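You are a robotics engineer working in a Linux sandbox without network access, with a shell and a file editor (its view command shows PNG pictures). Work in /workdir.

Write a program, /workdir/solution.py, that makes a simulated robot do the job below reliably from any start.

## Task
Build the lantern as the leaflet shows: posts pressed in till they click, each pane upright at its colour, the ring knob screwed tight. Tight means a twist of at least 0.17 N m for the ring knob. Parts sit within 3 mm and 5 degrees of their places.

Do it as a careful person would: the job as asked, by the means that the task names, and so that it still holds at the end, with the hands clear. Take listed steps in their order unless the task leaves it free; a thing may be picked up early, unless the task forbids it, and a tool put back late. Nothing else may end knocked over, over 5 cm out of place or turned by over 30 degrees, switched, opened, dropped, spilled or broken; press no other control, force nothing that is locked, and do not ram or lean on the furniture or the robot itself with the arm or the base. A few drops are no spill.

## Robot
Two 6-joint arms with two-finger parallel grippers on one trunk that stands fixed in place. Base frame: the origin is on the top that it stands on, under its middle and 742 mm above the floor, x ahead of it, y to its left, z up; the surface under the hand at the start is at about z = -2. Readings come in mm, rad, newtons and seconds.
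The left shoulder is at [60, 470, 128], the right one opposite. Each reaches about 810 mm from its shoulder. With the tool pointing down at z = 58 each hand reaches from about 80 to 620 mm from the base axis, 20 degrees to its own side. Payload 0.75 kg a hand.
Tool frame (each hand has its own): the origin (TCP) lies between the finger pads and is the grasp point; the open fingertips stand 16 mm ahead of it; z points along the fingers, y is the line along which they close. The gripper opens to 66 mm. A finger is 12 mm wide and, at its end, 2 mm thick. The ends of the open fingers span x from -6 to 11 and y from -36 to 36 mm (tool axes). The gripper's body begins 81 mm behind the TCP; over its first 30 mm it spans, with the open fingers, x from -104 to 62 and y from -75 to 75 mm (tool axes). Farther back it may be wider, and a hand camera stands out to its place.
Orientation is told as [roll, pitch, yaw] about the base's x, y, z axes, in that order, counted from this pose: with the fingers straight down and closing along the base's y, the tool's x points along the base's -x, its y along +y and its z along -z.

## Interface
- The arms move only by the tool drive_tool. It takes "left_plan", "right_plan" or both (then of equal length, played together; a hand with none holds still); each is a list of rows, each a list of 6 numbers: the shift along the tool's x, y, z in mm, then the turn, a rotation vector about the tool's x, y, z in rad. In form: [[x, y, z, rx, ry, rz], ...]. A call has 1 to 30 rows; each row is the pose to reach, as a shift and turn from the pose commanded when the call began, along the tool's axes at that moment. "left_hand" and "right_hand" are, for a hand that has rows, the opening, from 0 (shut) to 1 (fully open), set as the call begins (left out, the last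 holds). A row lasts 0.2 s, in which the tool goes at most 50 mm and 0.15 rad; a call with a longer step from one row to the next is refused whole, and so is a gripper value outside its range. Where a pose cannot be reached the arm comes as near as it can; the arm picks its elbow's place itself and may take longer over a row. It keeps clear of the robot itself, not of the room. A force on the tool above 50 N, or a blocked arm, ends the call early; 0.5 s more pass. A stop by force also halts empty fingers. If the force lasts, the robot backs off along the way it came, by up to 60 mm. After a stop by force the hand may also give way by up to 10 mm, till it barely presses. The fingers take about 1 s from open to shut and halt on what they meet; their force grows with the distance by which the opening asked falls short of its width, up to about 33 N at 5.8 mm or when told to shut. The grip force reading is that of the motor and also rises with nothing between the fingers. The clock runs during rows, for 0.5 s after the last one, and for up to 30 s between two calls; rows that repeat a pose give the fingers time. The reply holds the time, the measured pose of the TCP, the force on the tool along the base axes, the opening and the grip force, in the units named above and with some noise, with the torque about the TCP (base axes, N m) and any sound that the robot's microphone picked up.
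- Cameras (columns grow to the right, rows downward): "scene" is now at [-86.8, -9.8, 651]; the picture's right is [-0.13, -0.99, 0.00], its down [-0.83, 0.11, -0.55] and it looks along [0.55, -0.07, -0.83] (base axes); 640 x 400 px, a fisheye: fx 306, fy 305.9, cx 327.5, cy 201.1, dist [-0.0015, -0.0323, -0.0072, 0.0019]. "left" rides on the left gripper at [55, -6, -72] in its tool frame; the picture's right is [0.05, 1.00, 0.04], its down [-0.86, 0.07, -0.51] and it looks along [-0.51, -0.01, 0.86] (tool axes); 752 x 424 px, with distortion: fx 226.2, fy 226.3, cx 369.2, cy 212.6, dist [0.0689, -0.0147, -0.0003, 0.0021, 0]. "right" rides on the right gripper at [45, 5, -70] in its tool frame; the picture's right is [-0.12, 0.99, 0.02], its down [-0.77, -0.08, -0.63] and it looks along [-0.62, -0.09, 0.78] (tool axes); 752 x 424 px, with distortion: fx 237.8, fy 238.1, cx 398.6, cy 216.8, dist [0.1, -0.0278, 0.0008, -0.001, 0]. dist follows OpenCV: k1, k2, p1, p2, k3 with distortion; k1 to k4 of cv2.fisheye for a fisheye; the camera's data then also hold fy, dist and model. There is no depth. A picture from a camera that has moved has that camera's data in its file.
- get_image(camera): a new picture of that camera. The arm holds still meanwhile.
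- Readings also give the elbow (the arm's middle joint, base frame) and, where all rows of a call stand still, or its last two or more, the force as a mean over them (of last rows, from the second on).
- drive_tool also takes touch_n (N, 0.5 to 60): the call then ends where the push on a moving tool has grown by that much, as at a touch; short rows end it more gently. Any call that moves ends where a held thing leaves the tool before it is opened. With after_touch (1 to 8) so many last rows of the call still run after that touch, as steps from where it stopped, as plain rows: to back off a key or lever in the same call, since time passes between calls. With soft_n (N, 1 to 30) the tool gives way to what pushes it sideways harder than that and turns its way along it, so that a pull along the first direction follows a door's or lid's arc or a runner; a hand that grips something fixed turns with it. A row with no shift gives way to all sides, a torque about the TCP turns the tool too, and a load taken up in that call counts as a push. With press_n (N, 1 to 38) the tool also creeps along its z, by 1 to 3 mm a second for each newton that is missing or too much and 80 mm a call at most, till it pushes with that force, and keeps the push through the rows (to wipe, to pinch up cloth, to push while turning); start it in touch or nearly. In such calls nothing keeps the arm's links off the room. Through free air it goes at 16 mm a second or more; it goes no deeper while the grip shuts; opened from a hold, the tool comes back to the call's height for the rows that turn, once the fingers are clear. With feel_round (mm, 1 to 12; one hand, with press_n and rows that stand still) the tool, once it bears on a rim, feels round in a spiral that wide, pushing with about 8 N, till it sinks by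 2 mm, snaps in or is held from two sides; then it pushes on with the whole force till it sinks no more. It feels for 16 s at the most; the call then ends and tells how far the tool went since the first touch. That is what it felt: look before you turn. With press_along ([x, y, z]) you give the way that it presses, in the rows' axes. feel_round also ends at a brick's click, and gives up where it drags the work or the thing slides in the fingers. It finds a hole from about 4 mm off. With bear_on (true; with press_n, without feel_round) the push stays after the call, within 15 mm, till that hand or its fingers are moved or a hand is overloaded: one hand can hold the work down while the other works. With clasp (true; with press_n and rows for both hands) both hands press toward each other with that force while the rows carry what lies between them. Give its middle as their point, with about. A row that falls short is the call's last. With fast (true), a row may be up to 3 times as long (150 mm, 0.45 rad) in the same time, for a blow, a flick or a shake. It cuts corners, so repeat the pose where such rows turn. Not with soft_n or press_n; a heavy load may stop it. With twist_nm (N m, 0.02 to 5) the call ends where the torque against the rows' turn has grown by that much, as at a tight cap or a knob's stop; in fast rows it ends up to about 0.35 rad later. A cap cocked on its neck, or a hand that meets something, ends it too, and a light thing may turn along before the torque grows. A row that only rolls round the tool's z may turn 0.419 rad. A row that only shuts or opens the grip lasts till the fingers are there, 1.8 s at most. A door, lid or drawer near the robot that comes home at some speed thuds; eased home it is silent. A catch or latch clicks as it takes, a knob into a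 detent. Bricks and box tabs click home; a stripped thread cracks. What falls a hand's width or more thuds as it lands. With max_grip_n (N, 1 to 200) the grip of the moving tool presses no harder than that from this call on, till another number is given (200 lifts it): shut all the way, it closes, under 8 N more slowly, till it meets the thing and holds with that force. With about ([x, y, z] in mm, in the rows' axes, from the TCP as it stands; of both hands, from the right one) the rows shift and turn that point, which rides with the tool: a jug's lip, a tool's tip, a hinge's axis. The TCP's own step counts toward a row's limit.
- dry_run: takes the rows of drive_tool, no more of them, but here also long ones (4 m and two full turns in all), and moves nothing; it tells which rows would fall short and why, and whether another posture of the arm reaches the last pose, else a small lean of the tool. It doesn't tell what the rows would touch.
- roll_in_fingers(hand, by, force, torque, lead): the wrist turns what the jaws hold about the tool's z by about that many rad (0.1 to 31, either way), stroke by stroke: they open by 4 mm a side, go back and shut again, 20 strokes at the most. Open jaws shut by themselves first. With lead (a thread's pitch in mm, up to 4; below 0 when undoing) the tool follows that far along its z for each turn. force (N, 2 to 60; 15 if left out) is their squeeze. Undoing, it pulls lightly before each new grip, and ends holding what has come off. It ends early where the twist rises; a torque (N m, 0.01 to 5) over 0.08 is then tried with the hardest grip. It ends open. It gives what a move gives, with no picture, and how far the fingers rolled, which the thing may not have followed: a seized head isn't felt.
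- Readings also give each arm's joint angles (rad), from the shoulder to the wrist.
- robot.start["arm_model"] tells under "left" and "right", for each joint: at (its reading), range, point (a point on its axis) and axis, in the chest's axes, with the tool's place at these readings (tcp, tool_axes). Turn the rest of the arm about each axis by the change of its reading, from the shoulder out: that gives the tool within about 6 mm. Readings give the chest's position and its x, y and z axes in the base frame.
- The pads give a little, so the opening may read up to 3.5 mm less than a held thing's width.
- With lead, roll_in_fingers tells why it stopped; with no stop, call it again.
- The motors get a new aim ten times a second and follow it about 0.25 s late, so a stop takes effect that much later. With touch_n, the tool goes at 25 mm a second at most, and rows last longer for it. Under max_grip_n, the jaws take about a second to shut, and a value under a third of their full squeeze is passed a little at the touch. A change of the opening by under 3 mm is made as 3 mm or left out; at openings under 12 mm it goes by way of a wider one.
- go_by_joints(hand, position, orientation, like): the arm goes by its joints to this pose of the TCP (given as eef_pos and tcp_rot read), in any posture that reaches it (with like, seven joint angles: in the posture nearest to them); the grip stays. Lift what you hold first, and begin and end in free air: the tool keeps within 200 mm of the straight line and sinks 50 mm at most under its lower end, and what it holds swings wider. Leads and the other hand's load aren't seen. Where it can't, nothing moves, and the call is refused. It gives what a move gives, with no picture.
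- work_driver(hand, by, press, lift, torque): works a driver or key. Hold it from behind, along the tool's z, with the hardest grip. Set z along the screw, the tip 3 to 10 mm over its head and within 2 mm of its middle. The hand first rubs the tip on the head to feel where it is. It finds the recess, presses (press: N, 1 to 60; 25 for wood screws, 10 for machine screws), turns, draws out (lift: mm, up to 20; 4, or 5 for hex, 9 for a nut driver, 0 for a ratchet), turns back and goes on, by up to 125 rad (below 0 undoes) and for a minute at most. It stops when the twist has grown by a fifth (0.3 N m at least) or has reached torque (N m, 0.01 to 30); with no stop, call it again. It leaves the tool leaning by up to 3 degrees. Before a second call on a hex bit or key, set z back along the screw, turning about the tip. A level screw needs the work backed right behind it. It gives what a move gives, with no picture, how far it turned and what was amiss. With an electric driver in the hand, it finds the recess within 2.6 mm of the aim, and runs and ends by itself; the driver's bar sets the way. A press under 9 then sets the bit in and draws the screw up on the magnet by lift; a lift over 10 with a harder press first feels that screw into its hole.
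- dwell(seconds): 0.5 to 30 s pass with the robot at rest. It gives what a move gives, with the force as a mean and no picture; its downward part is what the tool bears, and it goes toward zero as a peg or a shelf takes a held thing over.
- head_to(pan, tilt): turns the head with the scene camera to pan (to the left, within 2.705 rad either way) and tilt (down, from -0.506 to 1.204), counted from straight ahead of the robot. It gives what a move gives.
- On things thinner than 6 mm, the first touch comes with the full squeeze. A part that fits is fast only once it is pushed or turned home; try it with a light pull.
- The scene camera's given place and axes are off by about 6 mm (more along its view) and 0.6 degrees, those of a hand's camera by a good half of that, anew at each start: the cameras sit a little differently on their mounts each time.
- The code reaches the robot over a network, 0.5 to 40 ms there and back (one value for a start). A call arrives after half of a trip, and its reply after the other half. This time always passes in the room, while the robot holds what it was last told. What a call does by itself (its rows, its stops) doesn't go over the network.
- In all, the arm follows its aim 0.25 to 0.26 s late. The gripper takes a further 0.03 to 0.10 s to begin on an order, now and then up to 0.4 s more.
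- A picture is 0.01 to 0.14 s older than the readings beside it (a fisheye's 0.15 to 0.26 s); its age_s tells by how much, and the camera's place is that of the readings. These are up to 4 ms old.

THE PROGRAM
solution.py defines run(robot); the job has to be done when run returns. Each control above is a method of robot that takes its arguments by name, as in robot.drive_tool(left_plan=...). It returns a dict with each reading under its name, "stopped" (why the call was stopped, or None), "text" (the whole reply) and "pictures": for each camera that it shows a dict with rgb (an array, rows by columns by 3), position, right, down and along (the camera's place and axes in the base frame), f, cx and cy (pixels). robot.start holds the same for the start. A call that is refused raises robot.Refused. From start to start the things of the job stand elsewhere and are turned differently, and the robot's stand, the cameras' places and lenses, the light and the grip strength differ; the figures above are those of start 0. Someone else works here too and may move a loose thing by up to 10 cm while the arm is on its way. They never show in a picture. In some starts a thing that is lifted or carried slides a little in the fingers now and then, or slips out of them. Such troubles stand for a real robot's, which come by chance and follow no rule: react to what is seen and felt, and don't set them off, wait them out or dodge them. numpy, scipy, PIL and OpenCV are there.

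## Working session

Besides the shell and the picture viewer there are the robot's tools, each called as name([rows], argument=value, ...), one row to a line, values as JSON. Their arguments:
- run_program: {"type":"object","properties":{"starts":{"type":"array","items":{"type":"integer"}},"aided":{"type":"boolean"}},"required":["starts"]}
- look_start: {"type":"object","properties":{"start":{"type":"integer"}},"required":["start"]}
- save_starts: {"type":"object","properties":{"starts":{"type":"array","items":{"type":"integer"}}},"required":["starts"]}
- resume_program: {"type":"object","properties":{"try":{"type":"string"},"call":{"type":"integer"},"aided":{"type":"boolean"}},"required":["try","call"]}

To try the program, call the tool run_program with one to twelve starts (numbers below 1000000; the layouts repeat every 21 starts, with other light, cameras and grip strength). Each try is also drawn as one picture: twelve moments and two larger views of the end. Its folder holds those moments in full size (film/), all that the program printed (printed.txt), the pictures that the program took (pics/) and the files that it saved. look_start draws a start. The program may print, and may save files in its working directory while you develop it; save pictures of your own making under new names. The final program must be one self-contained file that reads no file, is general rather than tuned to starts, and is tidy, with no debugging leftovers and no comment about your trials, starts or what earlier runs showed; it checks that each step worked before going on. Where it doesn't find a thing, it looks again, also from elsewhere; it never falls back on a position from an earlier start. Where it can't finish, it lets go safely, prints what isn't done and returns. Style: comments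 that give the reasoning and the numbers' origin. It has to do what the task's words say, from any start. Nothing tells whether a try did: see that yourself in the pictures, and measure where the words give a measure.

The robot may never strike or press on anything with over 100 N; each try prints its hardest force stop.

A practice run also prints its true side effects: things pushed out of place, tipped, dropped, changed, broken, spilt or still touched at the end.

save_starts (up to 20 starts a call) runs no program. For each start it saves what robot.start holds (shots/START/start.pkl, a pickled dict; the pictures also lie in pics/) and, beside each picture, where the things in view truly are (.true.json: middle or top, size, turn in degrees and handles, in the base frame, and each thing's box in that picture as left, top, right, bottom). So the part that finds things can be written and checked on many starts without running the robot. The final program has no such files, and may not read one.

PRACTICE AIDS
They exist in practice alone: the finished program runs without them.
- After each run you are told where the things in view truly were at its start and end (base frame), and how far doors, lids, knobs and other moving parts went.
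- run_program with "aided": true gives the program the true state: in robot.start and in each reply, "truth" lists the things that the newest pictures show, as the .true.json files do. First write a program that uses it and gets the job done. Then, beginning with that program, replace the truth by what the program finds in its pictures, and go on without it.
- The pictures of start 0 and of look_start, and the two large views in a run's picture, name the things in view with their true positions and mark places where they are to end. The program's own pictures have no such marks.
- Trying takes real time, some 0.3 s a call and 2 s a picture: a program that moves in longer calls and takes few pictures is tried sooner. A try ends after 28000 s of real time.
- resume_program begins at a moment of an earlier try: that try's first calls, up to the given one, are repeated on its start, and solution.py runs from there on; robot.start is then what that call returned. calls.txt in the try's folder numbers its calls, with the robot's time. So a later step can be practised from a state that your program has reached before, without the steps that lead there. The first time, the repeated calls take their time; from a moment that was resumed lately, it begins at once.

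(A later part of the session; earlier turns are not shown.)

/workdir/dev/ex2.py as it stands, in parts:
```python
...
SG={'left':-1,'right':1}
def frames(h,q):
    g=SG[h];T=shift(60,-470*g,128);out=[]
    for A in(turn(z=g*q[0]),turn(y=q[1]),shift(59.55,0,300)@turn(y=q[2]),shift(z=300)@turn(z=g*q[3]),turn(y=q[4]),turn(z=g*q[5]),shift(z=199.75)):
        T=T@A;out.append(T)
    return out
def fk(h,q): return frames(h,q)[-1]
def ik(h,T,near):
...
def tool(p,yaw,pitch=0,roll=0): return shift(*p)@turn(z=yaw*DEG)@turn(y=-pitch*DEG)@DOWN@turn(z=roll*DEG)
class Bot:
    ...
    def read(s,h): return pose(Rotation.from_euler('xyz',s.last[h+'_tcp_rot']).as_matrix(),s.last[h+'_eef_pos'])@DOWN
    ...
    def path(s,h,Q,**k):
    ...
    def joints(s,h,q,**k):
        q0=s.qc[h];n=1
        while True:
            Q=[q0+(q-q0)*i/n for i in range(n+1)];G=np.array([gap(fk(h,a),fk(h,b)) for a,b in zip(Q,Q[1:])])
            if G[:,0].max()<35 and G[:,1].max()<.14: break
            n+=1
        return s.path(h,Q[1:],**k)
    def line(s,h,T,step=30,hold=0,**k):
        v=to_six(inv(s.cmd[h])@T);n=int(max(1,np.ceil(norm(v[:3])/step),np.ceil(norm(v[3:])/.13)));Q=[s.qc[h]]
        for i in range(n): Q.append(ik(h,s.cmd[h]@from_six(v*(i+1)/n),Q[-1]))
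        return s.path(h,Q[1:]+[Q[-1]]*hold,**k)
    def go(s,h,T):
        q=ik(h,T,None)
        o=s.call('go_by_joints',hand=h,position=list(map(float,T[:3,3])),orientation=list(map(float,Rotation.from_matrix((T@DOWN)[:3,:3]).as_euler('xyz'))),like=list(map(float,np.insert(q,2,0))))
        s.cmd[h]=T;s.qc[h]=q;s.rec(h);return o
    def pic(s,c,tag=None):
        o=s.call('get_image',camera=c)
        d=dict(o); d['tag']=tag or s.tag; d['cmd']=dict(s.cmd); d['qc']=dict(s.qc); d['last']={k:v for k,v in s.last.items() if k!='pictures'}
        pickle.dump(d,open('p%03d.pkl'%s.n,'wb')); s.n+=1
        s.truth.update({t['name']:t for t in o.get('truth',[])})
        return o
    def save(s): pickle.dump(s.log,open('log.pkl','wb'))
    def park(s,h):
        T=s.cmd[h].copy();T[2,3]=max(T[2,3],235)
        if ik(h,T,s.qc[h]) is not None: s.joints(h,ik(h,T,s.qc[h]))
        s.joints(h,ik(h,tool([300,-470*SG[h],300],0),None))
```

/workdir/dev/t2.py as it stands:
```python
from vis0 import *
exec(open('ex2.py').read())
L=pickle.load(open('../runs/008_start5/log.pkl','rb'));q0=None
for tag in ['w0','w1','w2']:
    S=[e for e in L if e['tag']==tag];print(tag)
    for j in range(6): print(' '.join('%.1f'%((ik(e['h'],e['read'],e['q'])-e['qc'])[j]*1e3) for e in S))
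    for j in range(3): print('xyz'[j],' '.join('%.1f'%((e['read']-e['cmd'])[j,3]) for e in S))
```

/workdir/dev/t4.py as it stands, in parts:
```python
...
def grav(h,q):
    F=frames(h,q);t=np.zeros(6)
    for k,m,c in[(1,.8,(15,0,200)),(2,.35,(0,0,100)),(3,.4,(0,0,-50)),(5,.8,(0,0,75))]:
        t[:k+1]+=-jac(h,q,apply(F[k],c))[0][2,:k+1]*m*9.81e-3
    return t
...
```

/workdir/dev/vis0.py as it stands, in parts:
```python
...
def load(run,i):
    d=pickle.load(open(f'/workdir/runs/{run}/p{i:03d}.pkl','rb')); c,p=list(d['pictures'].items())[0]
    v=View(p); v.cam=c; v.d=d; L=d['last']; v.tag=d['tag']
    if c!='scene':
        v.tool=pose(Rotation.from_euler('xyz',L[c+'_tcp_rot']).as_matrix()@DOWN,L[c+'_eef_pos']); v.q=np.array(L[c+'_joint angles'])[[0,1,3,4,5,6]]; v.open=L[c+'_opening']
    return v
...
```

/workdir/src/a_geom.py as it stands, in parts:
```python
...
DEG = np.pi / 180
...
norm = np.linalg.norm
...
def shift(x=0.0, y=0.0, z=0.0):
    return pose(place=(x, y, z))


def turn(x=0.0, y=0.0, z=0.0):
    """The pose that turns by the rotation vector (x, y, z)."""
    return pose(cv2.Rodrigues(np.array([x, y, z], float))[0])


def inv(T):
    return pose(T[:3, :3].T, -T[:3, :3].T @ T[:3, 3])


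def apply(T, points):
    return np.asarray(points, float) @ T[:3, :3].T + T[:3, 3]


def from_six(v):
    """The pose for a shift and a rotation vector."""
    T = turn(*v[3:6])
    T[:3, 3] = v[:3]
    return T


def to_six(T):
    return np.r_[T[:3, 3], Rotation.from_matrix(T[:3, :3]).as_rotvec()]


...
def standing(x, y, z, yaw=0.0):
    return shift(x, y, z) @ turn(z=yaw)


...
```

run_program(starts=[5], aided=true)

```text
start 5: the program ran to its end; ended at 129 s after 100 calls; force stops 0; side effects: none; picture: runs/008_start5/film.png
truly, at the start (base frame, mm): lantern base middle [201.0, -107.0, 9.0], turned -177.0 degrees; lantern candle middle [304.0, 46.0, 26.0], turned 134.0 degrees; green pane middle [376.0, -233.0, 70.0], turned -2.0 degrees; yellow pane middle [374.0, -275.0, 70.0], turned -2.0 degrees; blue pane middle [373.0, -317.0, 70.0], turned -2.0 degrees; red pane middle [371.0, -360.0, 70.0], turned -2.0 degrees; top frame middle [270.0, 265.0, 0.0], turned 9.0 degrees; copper roof middle [339.0, -587.0, 31.0], turned -21.0 degrees; corner post middle [397.0, 125.0, 84.0], turned -170.0 degrees; corner post middle [400.0, 80.0, 84.0], turned 93.0 degrees; corner post middle [402.0, 36.0, 84.0], turned 93.0 degrees; corner post middle [404.0, -8.0, 84.0], turned 93.0 degrees; ring knob middle [231.0, 78.0, 2.0], turned -86.0 degrees; post holder middle [401.0, 58.0, 5.0], turned -87.0 degrees; pane holder middle [373.0, -298.0, 7.0], turned -92.0 degrees; lantern leaflet middle [560.0, -125.0, 123.0], turned -93.0 degrees
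truly, at the end (base frame, mm): lantern base middle [201.0, -107.0, 9.0], turned -177.0 degrees; lantern candle middle [304.0, 46.0, 26.0], turned 134.0 degrees; green pane middle [376.0, -233.0, 70.0], turned -2.0 degrees; yellow pane middle [374.0, -275.0, 70.0], turned -2.0 degrees; top frame middle [270.0, 265.0, 0.0], turned 9.0 degrees; copper roof middle [339.0, -587.0, 31.0], turned -21.0 degrees; corner post middle [397.0, 125.0, 84.0], turned -170.0 degrees; corner post middle [400.0, 80.0, 84.0], turned 93.0 degrees; corner post middle [402.0, 36.0, 84.0], turned 93.0 degrees; corner post middle [404.0, -8.0, 84.0], turned 93.0 degrees; ring knob middle [231.0, 78.0, 2.0], turned -86.0 degrees; post holder middle [401.0, 58.0, 5.0], turned -87.0 degrees; pane holder middle [373.0, -298.0, 7.0], turned -92.0 degrees; lantern leaflet middle [560.0, -125.0, 123.0], turned -93.0 degrees; folded red t-shirt middle [168.0, 753.0, 22.0], turned -92.0 degrees; folded grey t-shirt middle [175.0, 756.0, 2.0], turned -94.0 degrees
```

```bash
cd /workdir/dev; python3 t2.py
```

```text
w0
-1.1 -1.4 1.7 -0.8 -1.8 -1.9 -2.6 0.9 0.7 -0.3 0.7 2.1 3.2 3.2 2.1 1.3 0.3 1.5 0.5 -0.1 -0.8 -0.1 1.1 2.3 1.3 -0.7 -1.7 -1.7 -2.7 -3.3
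5.0 4.7 2.3 3.4 2.4 3.1 7.6 8.6 7.4 6.4 4.9 4.7 3.0 8.2 7.6 6.5 5.5 4.1 3.1 2.0 7.1 6.8 6.1 5.9 4.9 4.9 5.0 6.2 5.2 9.2
9.2 9.3 12.7 12.8 13.8 13.8 11.0 6.6 7.4 8.4 9.8 10.1 11.3 7.3 7.8 8.9 9.9 11.8 12.8 14.3 11.5 11.7 11.6 11.9 12.9 12.9 12.9 13.0 14.0 8.7
-6.7 -8.0 -10.1 3.6 2.6 -0.3 -0.4 -1.7 -2.8 -3.8 -5.1 -5.4 -6.8 0.9 -0.1 -1.1 -2.1 -3.5 -4.5 -3.4 -2.7 -3.9 -5.3 -6.6 -7.6 3.4 2.4 -0.5 -1.5 -1.2
0.6 1.0 -1.9 -2.5 -3.5 -2.9 -0.7 3.8 3.2 2.2 1.5 0.2 -0.3 4.1 3.2 2.2 1.2 -0.2 -1.2 -3.0 0.5 -0.3 -0.5 -1.6 -2.6 -3.8 -4.9 -4.9 -5.9 -0.6
0.2 2.0 6.5 0.1 -0.9 -0.2 -1.2 2.3 2.2 1.2 2.2 3.3 4.6 3.3 2.1 1.4 0.4 1.7 0.7 -0.7 -4.0 -3.2 -2.0 -0.6 -1.6 -6.2 -7.1 -6.5 -7.5 -10.4
x 0.7 1.0 0.1 -1.3 -0.8 -0.3 0.1 -0.8 -0.6 -0.1 -0.3 -0.7 -1.0 -2.2 -1.6 -1.2 -0.7 -1.0 -0.5 -0.4 -0.2 -0.2 -0.4 -0.6 -0.1 -1.2 -0.6 -0.1 0.5 0.8
y -2.9 -3.1 -3.2 -2.6 -2.9 -3.2 -2.9 -2.2 -2.4 -2.7 -2.9 -2.5 -2.7 -1.9 -2.1 -2.4 -2.7 -2.9 -3.2 -3.3 -3.1 -3.0 -2.9 -2.7 -3.0 -2.4 -2.3 -2.5 -2.8 -2.4
z -4.9 -4.8 -4.9 -5.4 -5.3 -5.6 -6.5 -5.6 -5.4 -5.3 -5.1 -5.1 -4.8 -5.7 -5.6 -5.5 -5.4 -5.3 -5.2 -5.2 -6.4 -6.3 -6.0 -6.0 -5.9 -5.9 -5.9 -6.4 -6.3 -6.3
w1
-2.5 -3.3 -1.4 -2.8 -4.0 -0.7 -1.8 -1.7 -1.8 -0.6 2.0 3.4 3.6 0.3 3.6 3.6 1.9 1.3 -0.5 -0.5 0.1 0.1 -0.0 -0.7 1.5 1.4 -0.7 -0.7 3.7 2.7
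8.0 8.4 6.7 5.6 5.5 6.2 5.9 5.1 4.0 3.4 8.0 8.0 6.4 5.5 7.2 7.3 8.3 7.8 7.5 12.6 11.5 10.3 9.7 8.2 10.6 9.2 8.2 7.7 14.0 12.6
13.2 7.9 10.1 9.2 7.9 7.8 8.7 9.6 10.3 11.2 6.9 4.9 6.6 7.4 7.1 7.4 5.3 5.6 5.9 -1.2 0.7 1.6 2.1 3.1 3.2 4.1 5.7 6.5 -0.2 1.3
-3.0 -3.3 -2.1 1.8 4.3 -0.2 2.3 1.3 2.1 4.5 0.4 -3.2 -1.1 5.2 1.2 -2.1 1.7 -1.8 3.7 2.4 1.1 2.3 0.7 3.7 -2.0 -1.5 2.6 2.0 -1.3 -0.2
-6.9 2.9 1.0 1.2 6.1 5.1 4.8 3.9 2.9 1.0 5.4 6.8 5.1 3.9 6.1 5.0 4.3 3.9 3.8 9.9 8.2 7.0 6.2 5.1 6.3 5.5 4.0 2.6 8.5 6.9
1.5 3.2 7.2 0.9 -3.7 4.8 3.4 2.5 2.6 -0.5 5.3 8.7 6.7 -1.4 3.1 10.9 4.4 6.7 -1.5 -0.3 0.4 -1.5 1.6 -6.5 3.4 6.8 -1.2 2.6 6.0 4.3
x 0.7 0.9 -0.1 -0.2 -0.4 -0.7 -0.8 -0.7 -0.8 -1.6 -1.7 -1.5 -2.0 -1.9 -2.5 -1.9 -1.7 -0.9 -1.2 -0.6 -0.7 -0.9 -0.6 -0.9 -0.8 -0.9 -0.9 -0.8 -1.5 -1.4
y -2.4 -3.0 -2.9 -2.7 -3.3 -2.9 -3.1 -3.2 -3.2 -2.8 -2.3 -2.0 -2.0 -2.1 -2.2 -2.3 -1.6 -1.9 -1.9 -1.2 -1.3 -1.3 -1.4 -1.4 -1.7 -1.8 -1.9 -1.9 -0.8 -1.0
z -7.1 -5.9 -5.9 -5.2 -4.9 -5.1 -5.3 -5.2 -5.0 -5.0 -5.5 -4.9 -4.8 -4.7 -5.3 -5.4 -5.1 -4.9 -4.9 -4.8 -4.9 -4.7 -4.6 -4.3 -5.3 -5.0 -5.1 -5.1 -5.6 -5.5
w2
4.0 2.5 1.3 -1.2 1.0 0.0 1.2 1.9 0.9 0.6 2.0 1.6 1.2 1.5 2.3 5.0 4.2 3.1 2.8 0.7 2.0 0.8 1.8 1.6 3.2 2.1 1.2 3.9 3.5 2.1
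12.6 11.4 10.3 10.8 12.0 11.6 11.4 10.3 9.4 13.0 12.6 13.8 12.1 12.3 13.3 13.8 12.4 12.0 12.1 11.2 14.7 13.8 12.8 11.8 11.9 13.1 13.3 13.3 13.1 12.0
1.2 2.7 3.9 2.2 0.2 0.5 1.1 2.6 3.4 -1.0 -1.1 -1.0 1.1 0.8 -1.0 0.4 1.8 1.6 0.6 -1.9 -3.8 -2.6 -1.6 -0.6 -1.3 -3.5 -3.8 -3.3 -1.7 -0.5
1.3 1.8 3.7 5.5 3.3 2.5 -1.0 0.4 5.2 3.8 4.6 4.1 -1.7 3.3 -0.4 0.6 -1.7 1.4 -1.6 3.4 2.5 5.0 1.9 1.1 1.0 2.1 3.4 2.4 2.1 1.9
6.9 5.2 3.7 7.4 7.5 6.6 8.5 7.8 6.9 6.8 6.0 9.7 7.1 6.0 6.3 5.1 4.2 5.2 8.5 8.7 11.3 9.3 8.6 7.6 6.8 11.7 12.3 10.9 8.2 6.9
2.0 3.9 -2.4 -4.0 -3.4 0.5 6.6 4.4 -0.9 0.9 -5.3 -1.9 6.5 0.6 4.4 6.3 6.9 1.4 4.9 2.4 0.8 -3.7 3.0 0.7 8.0 -0.8 -0.5 -1.8 -0.4 -0.2
x -2.1 -1.7 -1.6 -1.1 -1.3 -0.8 -0.8 -1.4 -1.9 -1.1 -1.7 -1.7 -0.6 -1.5 -1.0 -2.2 -1.6 -1.8 -1.3 -1.1 -1.4 -1.4 -1.3 -1.1 -1.6 -1.5 -1.4 -2.2 -1.9 -1.4
y -0.6 -0.9 -1.0 -1.5 -0.8 -0.9 -1.5 -1.6 -1.5 -0.4 0.0 -0.7 -1.2 -0.6 -0.3 -0.0 -0.5 -0.6 -1.2 -0.6 -0.3 -0.3 -0.5 -0.7 -0.2 -0.6 -0.6 -0.2 -0.2 -0.5
z -5.5 -5.5 -5.4 -5.2 -5.0 -4.9 -5.1 -5.1 -5.0 -5.0 -4.8 -5.4 -5.3 -5.3 -5.1 -5.7 -5.6 -5.3 -5.1 -4.0 -4.8 -4.8 -4.7 -4.6 -4.4 -4.3 -4.3 -4.4 -4.8 -4.7
```

```bash
cd /workdir/dev; export OMP_NUM_THREADS=1 OPENBLAS_NUM_THREADS=1; cat > t8.py <<'EOF'
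from t4 import *
np.set_printoptions(precision=1)
U=np.array([1,1,1,1e-3,1e-3,1e-3])
def fk2(h,q,E):
    g=SG[h];T=shift(60,-470*g,128)
    for A,e in zip((turn(z=g*q[0]),turn(y=q[1]),shift(59.55,0,300)@turn(y=q[2]),shift(z=300)@turn(z=g*q[3]),turn(y=q[4]),turn(z=g*q[5])),E): T=T@from_six(e*U)@A
    return T@shift(z=199.75)
CAL={}
for run in '005_start0 005_start1 005_start3 005_start5 005_start12 005_start23 006_start0 006_start5'.split():
    A=pickle.load(open(f'/tmp/{run}.pkl','rb'))
    O=[o for o in A if o['tag']=='cal' and o['st'][1]>.8*o['st'][0]];h=O[0]['h']
    X=from_six(np.mean([to_six(inv(o['tool'])@o['cam']) for o in O],0))
    for o in O: o['qq']=ik(h,o['cam']@inv(X),o['q']);o['g']=grav(h,o['qq']);o['L']=np.linalg.cholesky(np.linalg.inv(np.linalg.inv(o['H'])*.3**2+np.diag([.15,.15,.15,.0007,.0007,.0007])**2)).T
    def cam(x,o):
        q=o['qq'];return fk2(h,q+1e-3*(x[:6]+np.r_[0,x[6:10],0]*o['g']+x[57:63]*q+x[63:69]*np.sin(q)+x[69:75]*np.cos(q)+x[75:81]*np.sin(2*q)+x[81:87]*np.cos(2*q)+x[87:93]*np.tanh((o['qc']-q+[0,.011,.008,0,0,0])/.003)),x[21:57].reshape(6,6))@X@from_six(x[10:16]*U)
    def res(x): return np.concatenate([o['L']@(to_six(inv(o['T'])@inv(cam(x,o))@o['B']@standing(*x[16:19],x[19]*1e-3))+np.r_[inv(o['T'])[:3,3]*x[20]*1e-3,0,0,0]) for o in O])
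    s0=np.r_[[30]*6,[1,2,10,10],[3,3,5],[6]*3,.3,.3,.3,5,2,[2]*3,9,9,1,np.zeros(66)]
    x=np.zeros(93)
    for it in range(2):
        r=res(x);J=np.array([(res(x+e*.01)-r)/.01 for e in np.eye(93)]).T;y=J@x-r;x=s0**2*(J.T@np.linalg.solve((J*s0**2)@J.T+np.eye(len(r)),y))
    CAL[run]=x[:27].round(2).tolist()
    out=[]
    for name,idx,sg in[('none',[],0),('len',[i for i in range(27,57) if (i-21)%6<3],1),('skew',[i for i in range(27,57) if (i-21)%6>2],3),('gain',range(57,63),5),('h1',range(63,75),6),('h2',range(75,87),3),('h12',range(63,87),3),('play',range(87,93),1.5),('nomount',range(21,27),0),('nosag',range(6,10),0)]:
        s=s0.copy();s[list(idx)]=sg
        if name[:3] in('nom','nos'): s[63:87]=3
        S=(J*s**2)@J.T+np.eye(len(r));c=y@np.linalg.solve(S,y);out.append('%s %d/%d'%(name,c,c+np.linalg.slogdet(S)[1]))
    print(run,len(r),*out)
pickle.dump(CAL,open('/tmp/cal.pkl','wb'))
EOF
python3 t8.py
```

```text
005_start0 150 none 3465/3608 len 3338/3499 skew 3307/3469 gain 3340/3503 h1 3009/3189 h2 2853/3036 h12 2742/2937 play 1924/2098 nomount 3106/3288 nosag 2805/2993
005_start1 138 none 233/375 len 227/385 skew 221/381 gain 220/381 h1 214/390 h2 208/385 h12 198/387 play 199/372 nomount 301/478 nosag 203/386
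005_start3 132 none 1703/1842 len 1544/1698 skew 1573/1728 gain 1525/1683 h1 1533/1705 h2 1463/1637 h12 1414/1599 play 959/1127 nomount 1555/1729 nosag 1502/1682
005_start5 156 none 508/652 len 478/639 skew 464/627 gain 460/623 h1 412/590 h2 426/606 h12 391/583 play 457/634 nomount 518/696 nosag 393/578
005_start12 156 none 608/755 len 568/732 skew 530/695 gain 572/741 h1 554/738 h2 533/720 h12 501/699 play 468/647 nomount 765/950 nosag 513/705
005_start23 144 none 412/554 len 392/551 skew 395/555 gain 384/546 h1 354/532 h2 330/510 h12 324/516 play 290/462 nomount 386/565 nosag 350/536
006_start0 132 none 1772/1914 len 1642/1801 skew 1515/1675 gain 1597/1758 h1 1209/1385 h2 1178/1357 h12 1087/1278 play 913/1083 nomount 1667/1842 nosag 1095/1280
006_start5 150 none 315/460 len 274/438 skew 303/467 gain 292/457 h1 273/455 h2 264/448 h12 260/455 play 198/373 nomount 361/542 nosag 266/456
```

```bash
cd /workdir; python3 - <<'EOF'
import pickle
C=pickle.load(open('/tmp/cal.pkl','rb'))
open('dev/ex3.py','w').write('CAL=%r\n'%{'left':C['005_start5'],'right':C['006_start5']}+'''
U=np.array([1,1,1,1e-3,1e-3,1e-3]);AX=[2,1,1,2,1,2]
def jac(h,q,p):
    F=frames(h,q);g=SG[h];A=np.array([F[i][:3,AX[i]]*(g if AX[i]==2 else 1) for i in range(6)]);return np.array([np.cross(A[i],p-F[i][:3,3]) for i in range(6)]).T,A.T
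def grav(h,q):
    F=frames(h,q);t=np.zeros(6)
    for k,m,c in[(1,.8,(15,0,200)),(2,.35,(0,0,100)),(3,.4,(0,0,-50)),(5,.8,(0,0,75))]:
        t[:k+1]+=-jac(h,q,apply(F[k],c))[0][2,:k+1]*m*9.81e-3
    return t
def true(h,T):
    x=np.array(CAL[h]);q=ik(h,T,None);S=shift(60,-470*SG[h],128)
    return S@from_six(x[21:27]*U)@inv(S)@fk(h,q+1e-3*(x[:6]+np.r_[0,x[6:10],0]*grav(h,q)))
def untrue(h,T):
    R=T
    for i in range(4): R=R@inv(true(h,R))@T
    return R
class Bot2(Bot):
    def to(s,h,T,**k): return s.joints(h,ik(h,untrue(h,T),None)-[0,.011,.008,0,0,0],**k)
    def lin(s,h,T,**k): return s.line(h,fk(h,ik(h,untrue(h,T),None)-[0,.011,.008,0,0,0]),**k)
    def wait(s,h,n=2,**k): return s.path(h,[s.qc[h]]*n,**k)
    def fine(s,h,T,pt=(0,0,0),tol=.6,n=12):
        qt=ik(h,untrue(h,T),None);sg=np.sign(ik(h,untrue(h,shift(z=-5)@T),None)-qt);play=np.array([.008,.026,.022,.013,.013,.013])
        qc=qt-[0,.011,.008,0,0,0]+sg*play*.4
        for i in range(n):
            s.path(h,[qc-sg*play,qc-sg*play,qc-sg*play*.4,qc-sg*play*.1,qc,qc,qc]);A=true(h,s.read(h));e=apply(A,pt)-apply(T,pt)
            if norm(e[:2])<tol and abs(e[2])<2: break
            qc=qc+(qt-ik(h,s.read(h),None))*(1 if i==0 else .5)
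        print('fine',i+1,e,to_six(A@inv(T))[3:]/DEG)
    def look(s,h,p,dist,yaw,tilt,roll=0):
        T=tool([0,0,0],yaw,tilt-16 if roll==0 else tilt+16,roll);T[:3,3]=p-T[:3,:3]@(np.array([50,0,-71])+dist*np.array([-np.sin(16*DEG),0,np.cos(16*DEG)]))
        try: s.to(h,T)
        except Exception as e: print('no look',p,dist,yaw,tilt);return
        s.wait(h);s.pic(h);print('pic',s.n-1,s.tag,h)
    def show(s,h):
        o=s.last;print(s.tag,true(h,s.read(h))[:3,3],o[h+'_contact_force'],o[h+'_wrist_torque'],o[h+'_opening'],o[h+'_grip_force'],{k:v for k,v in o.items() if k not in s.r.start and 'allow' not in k})
''')
EOF
cat src/a_geom.py dev/ex2.py dev/ex3.py > solution.py; cat >> solution.py <<'EOF'
def run(robot):
  b=Bot2(robot);L,R='left','right';s=147/156;z0=-7
  try:
    for h in SG: b.park(h); b.go(h,tool([300,-470*SG[h],310],0))
    b.tag='gripper';b.to(L,tool([230,80,200],-70));b.wait(L)
    b.look(R,np.array([230,80,270]),260,80,85)
    b.to(L,tool([230,80,200],0));b.wait(L);b.pic(R)
    b.look(R,np.array([230,80,205]),150,85,80)
    b.to(L,tool([230,80,200],-90),hand=.3);b.wait(L);b.pic(R)
    b.park(R)
    b.tag='post';P=standing(397,125,z0+10*s,10*DEG);G=tool([0,0,135*s],0,30)
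    b.to(L,shift(z=100)@P@G,hand=.6);b.lin(L,shift(z=10)@P@G);b.fine(L,P@G,tol=1);b.pic(L);b.wait(L,6,hand=0);b.show(L);b.pic(L)
    for i in range(10): b.line(L,shift(z=4)@b.cmd[L]);b.show(L)
    b.line(L,shift(-60,0,60)@b.cmd[L])
    B=standing(201,-107,z0+24*s,3*DEG);S=B@standing(60*s,60*s,0,-90*DEG)
    b.to(L,shift(z=70)@S@G);b.wait(L);b.pic(L);print(b.truth['corner post'])
    b.to(R,tool([220,-250,250],80))
    for a in[(130,80,60),(130,80,90),(130,45,90),(220,80,75)]: b.look(R,S[:3,3]+[0,0,78],*a)
    o=b.pic('scene');print([t for t in o['truth'] if t['name']=='corner post'],(true(L,b.read(L))@inv(G)@shift(z=87*s))[:3,2:].T)
    b.look(R,S[:3,3],150,60,65)
    b.lin(L,shift(z=12)@S@G);b.fine(L,shift(z=6)@S@G,pt=inv(G)[:3,3],tol=.5);b.pic(L);b.pic(R)
    for i in range(16):
        o=b.line(L,shift(z=-2.5)@b.cmd[L]);b.show(L)
        if i%3==2:b.pic(R)
        if o[L+'_contact_force'][2]>14:break
    o=b.wait(L,5,press_n=30,feel_round=4,press_along=list(map(float,-b.cmd[L][2,:3])));b.show(L);b.pic(R)
    b.wait(L,5,hand=.6);b.show(L);b.pic(R)
    b.line(L,shift(z=80)@b.cmd[L]);b.pic(R);b.park(L);b.go(L,tool([300,470,310],0))
    b.tag='frame';F=standing(270,265,z0,9*DEG);G=tool([0,64*s,18.5],0)
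    b.to(L,shift(z=60)@F@G);b.lin(L,shift(z=10)@F@G);b.fine(L,F@G,tol=1);b.pic(L);b.wait(L,6,hand=0);b.show(L)
    b.line(L,shift(z=200)@b.cmd[L]);b.show(L);b.pic(L)
    b.to(L,standing(200,90,260)@G);b.wait(L);b.show(L)
    b.to(R,tool([150,-250,150],80))
    for a in[(230,90,110),(230,85,90),(230,85,65)]: b.look(R,np.array([200,90,260]),*a)
    print(b.truth['top frame'])
    b.to(L,shift(z=200)@F@G);b.lin(L,F@G);b.wait(L,5,hand=.7);b.lin(L,shift(z=200)@F@G)
    b.park(R);b.tag='roof';F=standing(339,-587,z0,-21*DEG);G=tool([0,0,66*s],0)
    b.look(R,F[:3,3]+[0,0,30],170,-21,60)
    b.to(R,shift(z=60)@F@G);b.lin(R,shift(z=10)@F@G);b.fine(R,F@G,tol=1);b.pic(R);b.wait(R,6,hand=0);b.show(R)
    b.line(R,shift(z=200)@b.cmd[R]);b.show(R);b.pic(R);b.to(R,standing(200,-80,215,90*DEG)@G);b.wait(R)
    for a in[(230,-85,108),(230,-85,90),(230,-60,100),(230,-85,60)]: b.look(L,np.array([200,-80,225]),*a)
    print(b.truth['copper roof'])
  finally: b.save()
EOF
```

```text
(no output)
```

run_program(starts=[5], aided=true)

```text
start 5: the program crashed; ended at 177 s after 130 calls; force stops 7, the hardest at 71 N; side effects: none; picture: runs/009_start5/film.png
truly, at the start (base frame, mm): lantern base middle [201.0, -107.0, 9.0], turned -177.0 degrees; lantern candle middle [304.0, 46.0, 26.0], turned 134.0 degrees; green pane middle [376.0, -233.0, 70.0], turned -2.0 degrees; yellow pane middle [374.0, -275.0, 70.0], turned -2.0 degrees; blue pane middle [373.0, -317.0, 70.0], turned -2.0 degrees; red pane middle [371.0, -360.0, 70.0], turned -2.0 degrees; top frame middle [270.0, 265.0, 0.0], turned 9.0 degrees; copper roof middle [339.0, -587.0, 31.0], turned -21.0 degrees; corner post middle [397.0, 125.0, 84.0], turned -170.0 degrees; corner post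 middle [400.0, 80.0, 84.0], turned 93.0 degrees; corner post middle [402.0, 36.0, 84.0], turned 93.0 degrees; corner post middle [404.0, -8.0, 84.0], turned 93.0 degrees; ring knob middle [231.0, 78.0, 2.0], turned -86.0 degrees; post holder middle [401.0, 58.0, 5.0], turned -87.0 degrees; pane holder middle [373.0, -298.0, 7.0], turned -92.0 degrees; lantern leaflet middle [560.0, -125.0, 123.0], turned -93.0 degrees
truly, at the end (base frame, mm): lantern base middle [197.0, -93.0, 9.0], turned -164.0 degrees; lantern candle middle [304.0, 46.0, 26.0], turned 134.0 degrees; green pane middle [391.0, -232.0, 70.0], turned -2.0 degrees; yellow pane middle [405.0, -275.0, 70.0], turned -2.0 degrees; blue pane middle [402.0, -318.0, 70.0], turned -2.0 degrees; red pane middle [371.0, -359.0, 70.0], turned -2.0 degrees; top frame middle [273.0, 268.0, 0.0], turned 9.0 degrees; copper roof middle [339.0, -587.0, 31.0], turned -21.0 degrees; corner post middle [352.0, -60.0, 3.0], turned -122.0 degrees; corner post middle [398.0, 85.0, 84.0], turned 94.0 degrees; corner post middle [401.0, 41.0, 84.0], turned 94.0 degrees; corner post middle [404.0, -3.0, 84.0], turned 94.0 degrees; ring knob middle [231.0, 78.0, 2.0], turned -86.0 degrees; post holder middle [400.0, 63.0, 5.0], turned -86.0 degrees
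.06, -0.24]
right_opening: 65.5
right_grip_force: 0.1
right_joint angles: [0.319, 0.328, 0.0, 0.808, -1.576, 1.641, -0.328]
right_elbow: [204.9, -422.1, 393.0]
right joints allow a turn about the tool's z of: [3.316, -2.618]
chest position: [-0.0, -0.1, 128.1]
chest axes: [[1.0, 0.0, 0.0], [0.0, 1.0, 0.0], [0.0, 0.0, 1.0]]
head pan, tilt: [-0.154, 0.909]
stops so far: 7, the hardest at 71 N
!! roof [ 340.9  -583.14   52.76] time: 176.8
left_eef_pos: [260.4, 335.4, 207.3]
left_tcp_rot: [0.07, 0.017, 0.217]
left_contact_force: [0.0, 0.3, -5.6]
left_mean force: [0.52, 0.33, -5.33]
left_wrist_torque: [-0.18, -0.18, -0.03]
left_opening: 46.6
left_grip_force: 0.0
left_joint angles: [0.62, -0.344, 0.0, 1.995, -0.033, 1.555, 0.836]
left_elbow: [22.8, 496.0, 431.0]
right_eef_pos: [518.0, -546.1, 511.3]
right_tcp_rot: [-1.545, -0.103, 0.25]
right_contact_force: [13.4, 4.1, 6.5]
right_mean force: [12.96, 4.53, 7.26]
right_wrist_torque: [0.0, -0.02, -0.3]
right_opening: 65.5
right_grip_force: 0.0
right_joint angles: [0.279, 0.319, 0.0, 0.831, -1.559, 1.607, -0.318]
right_elbow: [205.2, -427.9, 394.2]
right joints allow a turn about the tool's z of: [3.316, -2.618]
chest position: [-0.0, -0.1, 128.1]
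chest axes: [[1.0, 0.0, 0.0], [0.0, 1.0, 0.0], [0.0, 0.0, 1.0]]
head pan, tilt: [-0.154, 0.909]
stops so far: 7, the hardest at 71 N
Traceback (most recent call last):
  File "solution.py", line 222, in run
    b.to(R,shift(z=60)@F@G);b.lin(R,shift(z=10)@F@G);b.fine(R,F@G,tol=1);b.pic(R);b.wait(R,6,hand=0);b.show(R)
                                                     ~~~~~~^^^^^^^^^^^^^
  File "solution.py", line 173, in fine
    s.path(h,[qc-sg*play,qc-sg*play,qc-sg*play*.4,qc-sg*play*.1,qc,qc,qc]);A=true(h,s.read(h));e=apply(A,pt)-apply(T,pt)
    ~~~~~~^^^^^^^^^^^^^^^^^^^^^^^^^^^^^^^^^^^^^^^^^^^^^^^^^^^^^^^^^^^^^^^^
  File "solution.py", line 118, in path
    o=s.call('drive_tool',**{h+'_plan':rows},**kk); s.cmd[h]=fk(h,C[-1]); s.qc[h]=C[-1]
  File "solution.py", line 109, in call
    o=getattr(s.r,name)(**k)
Refused: row 1 steps farther than a row can; nothing moved
```

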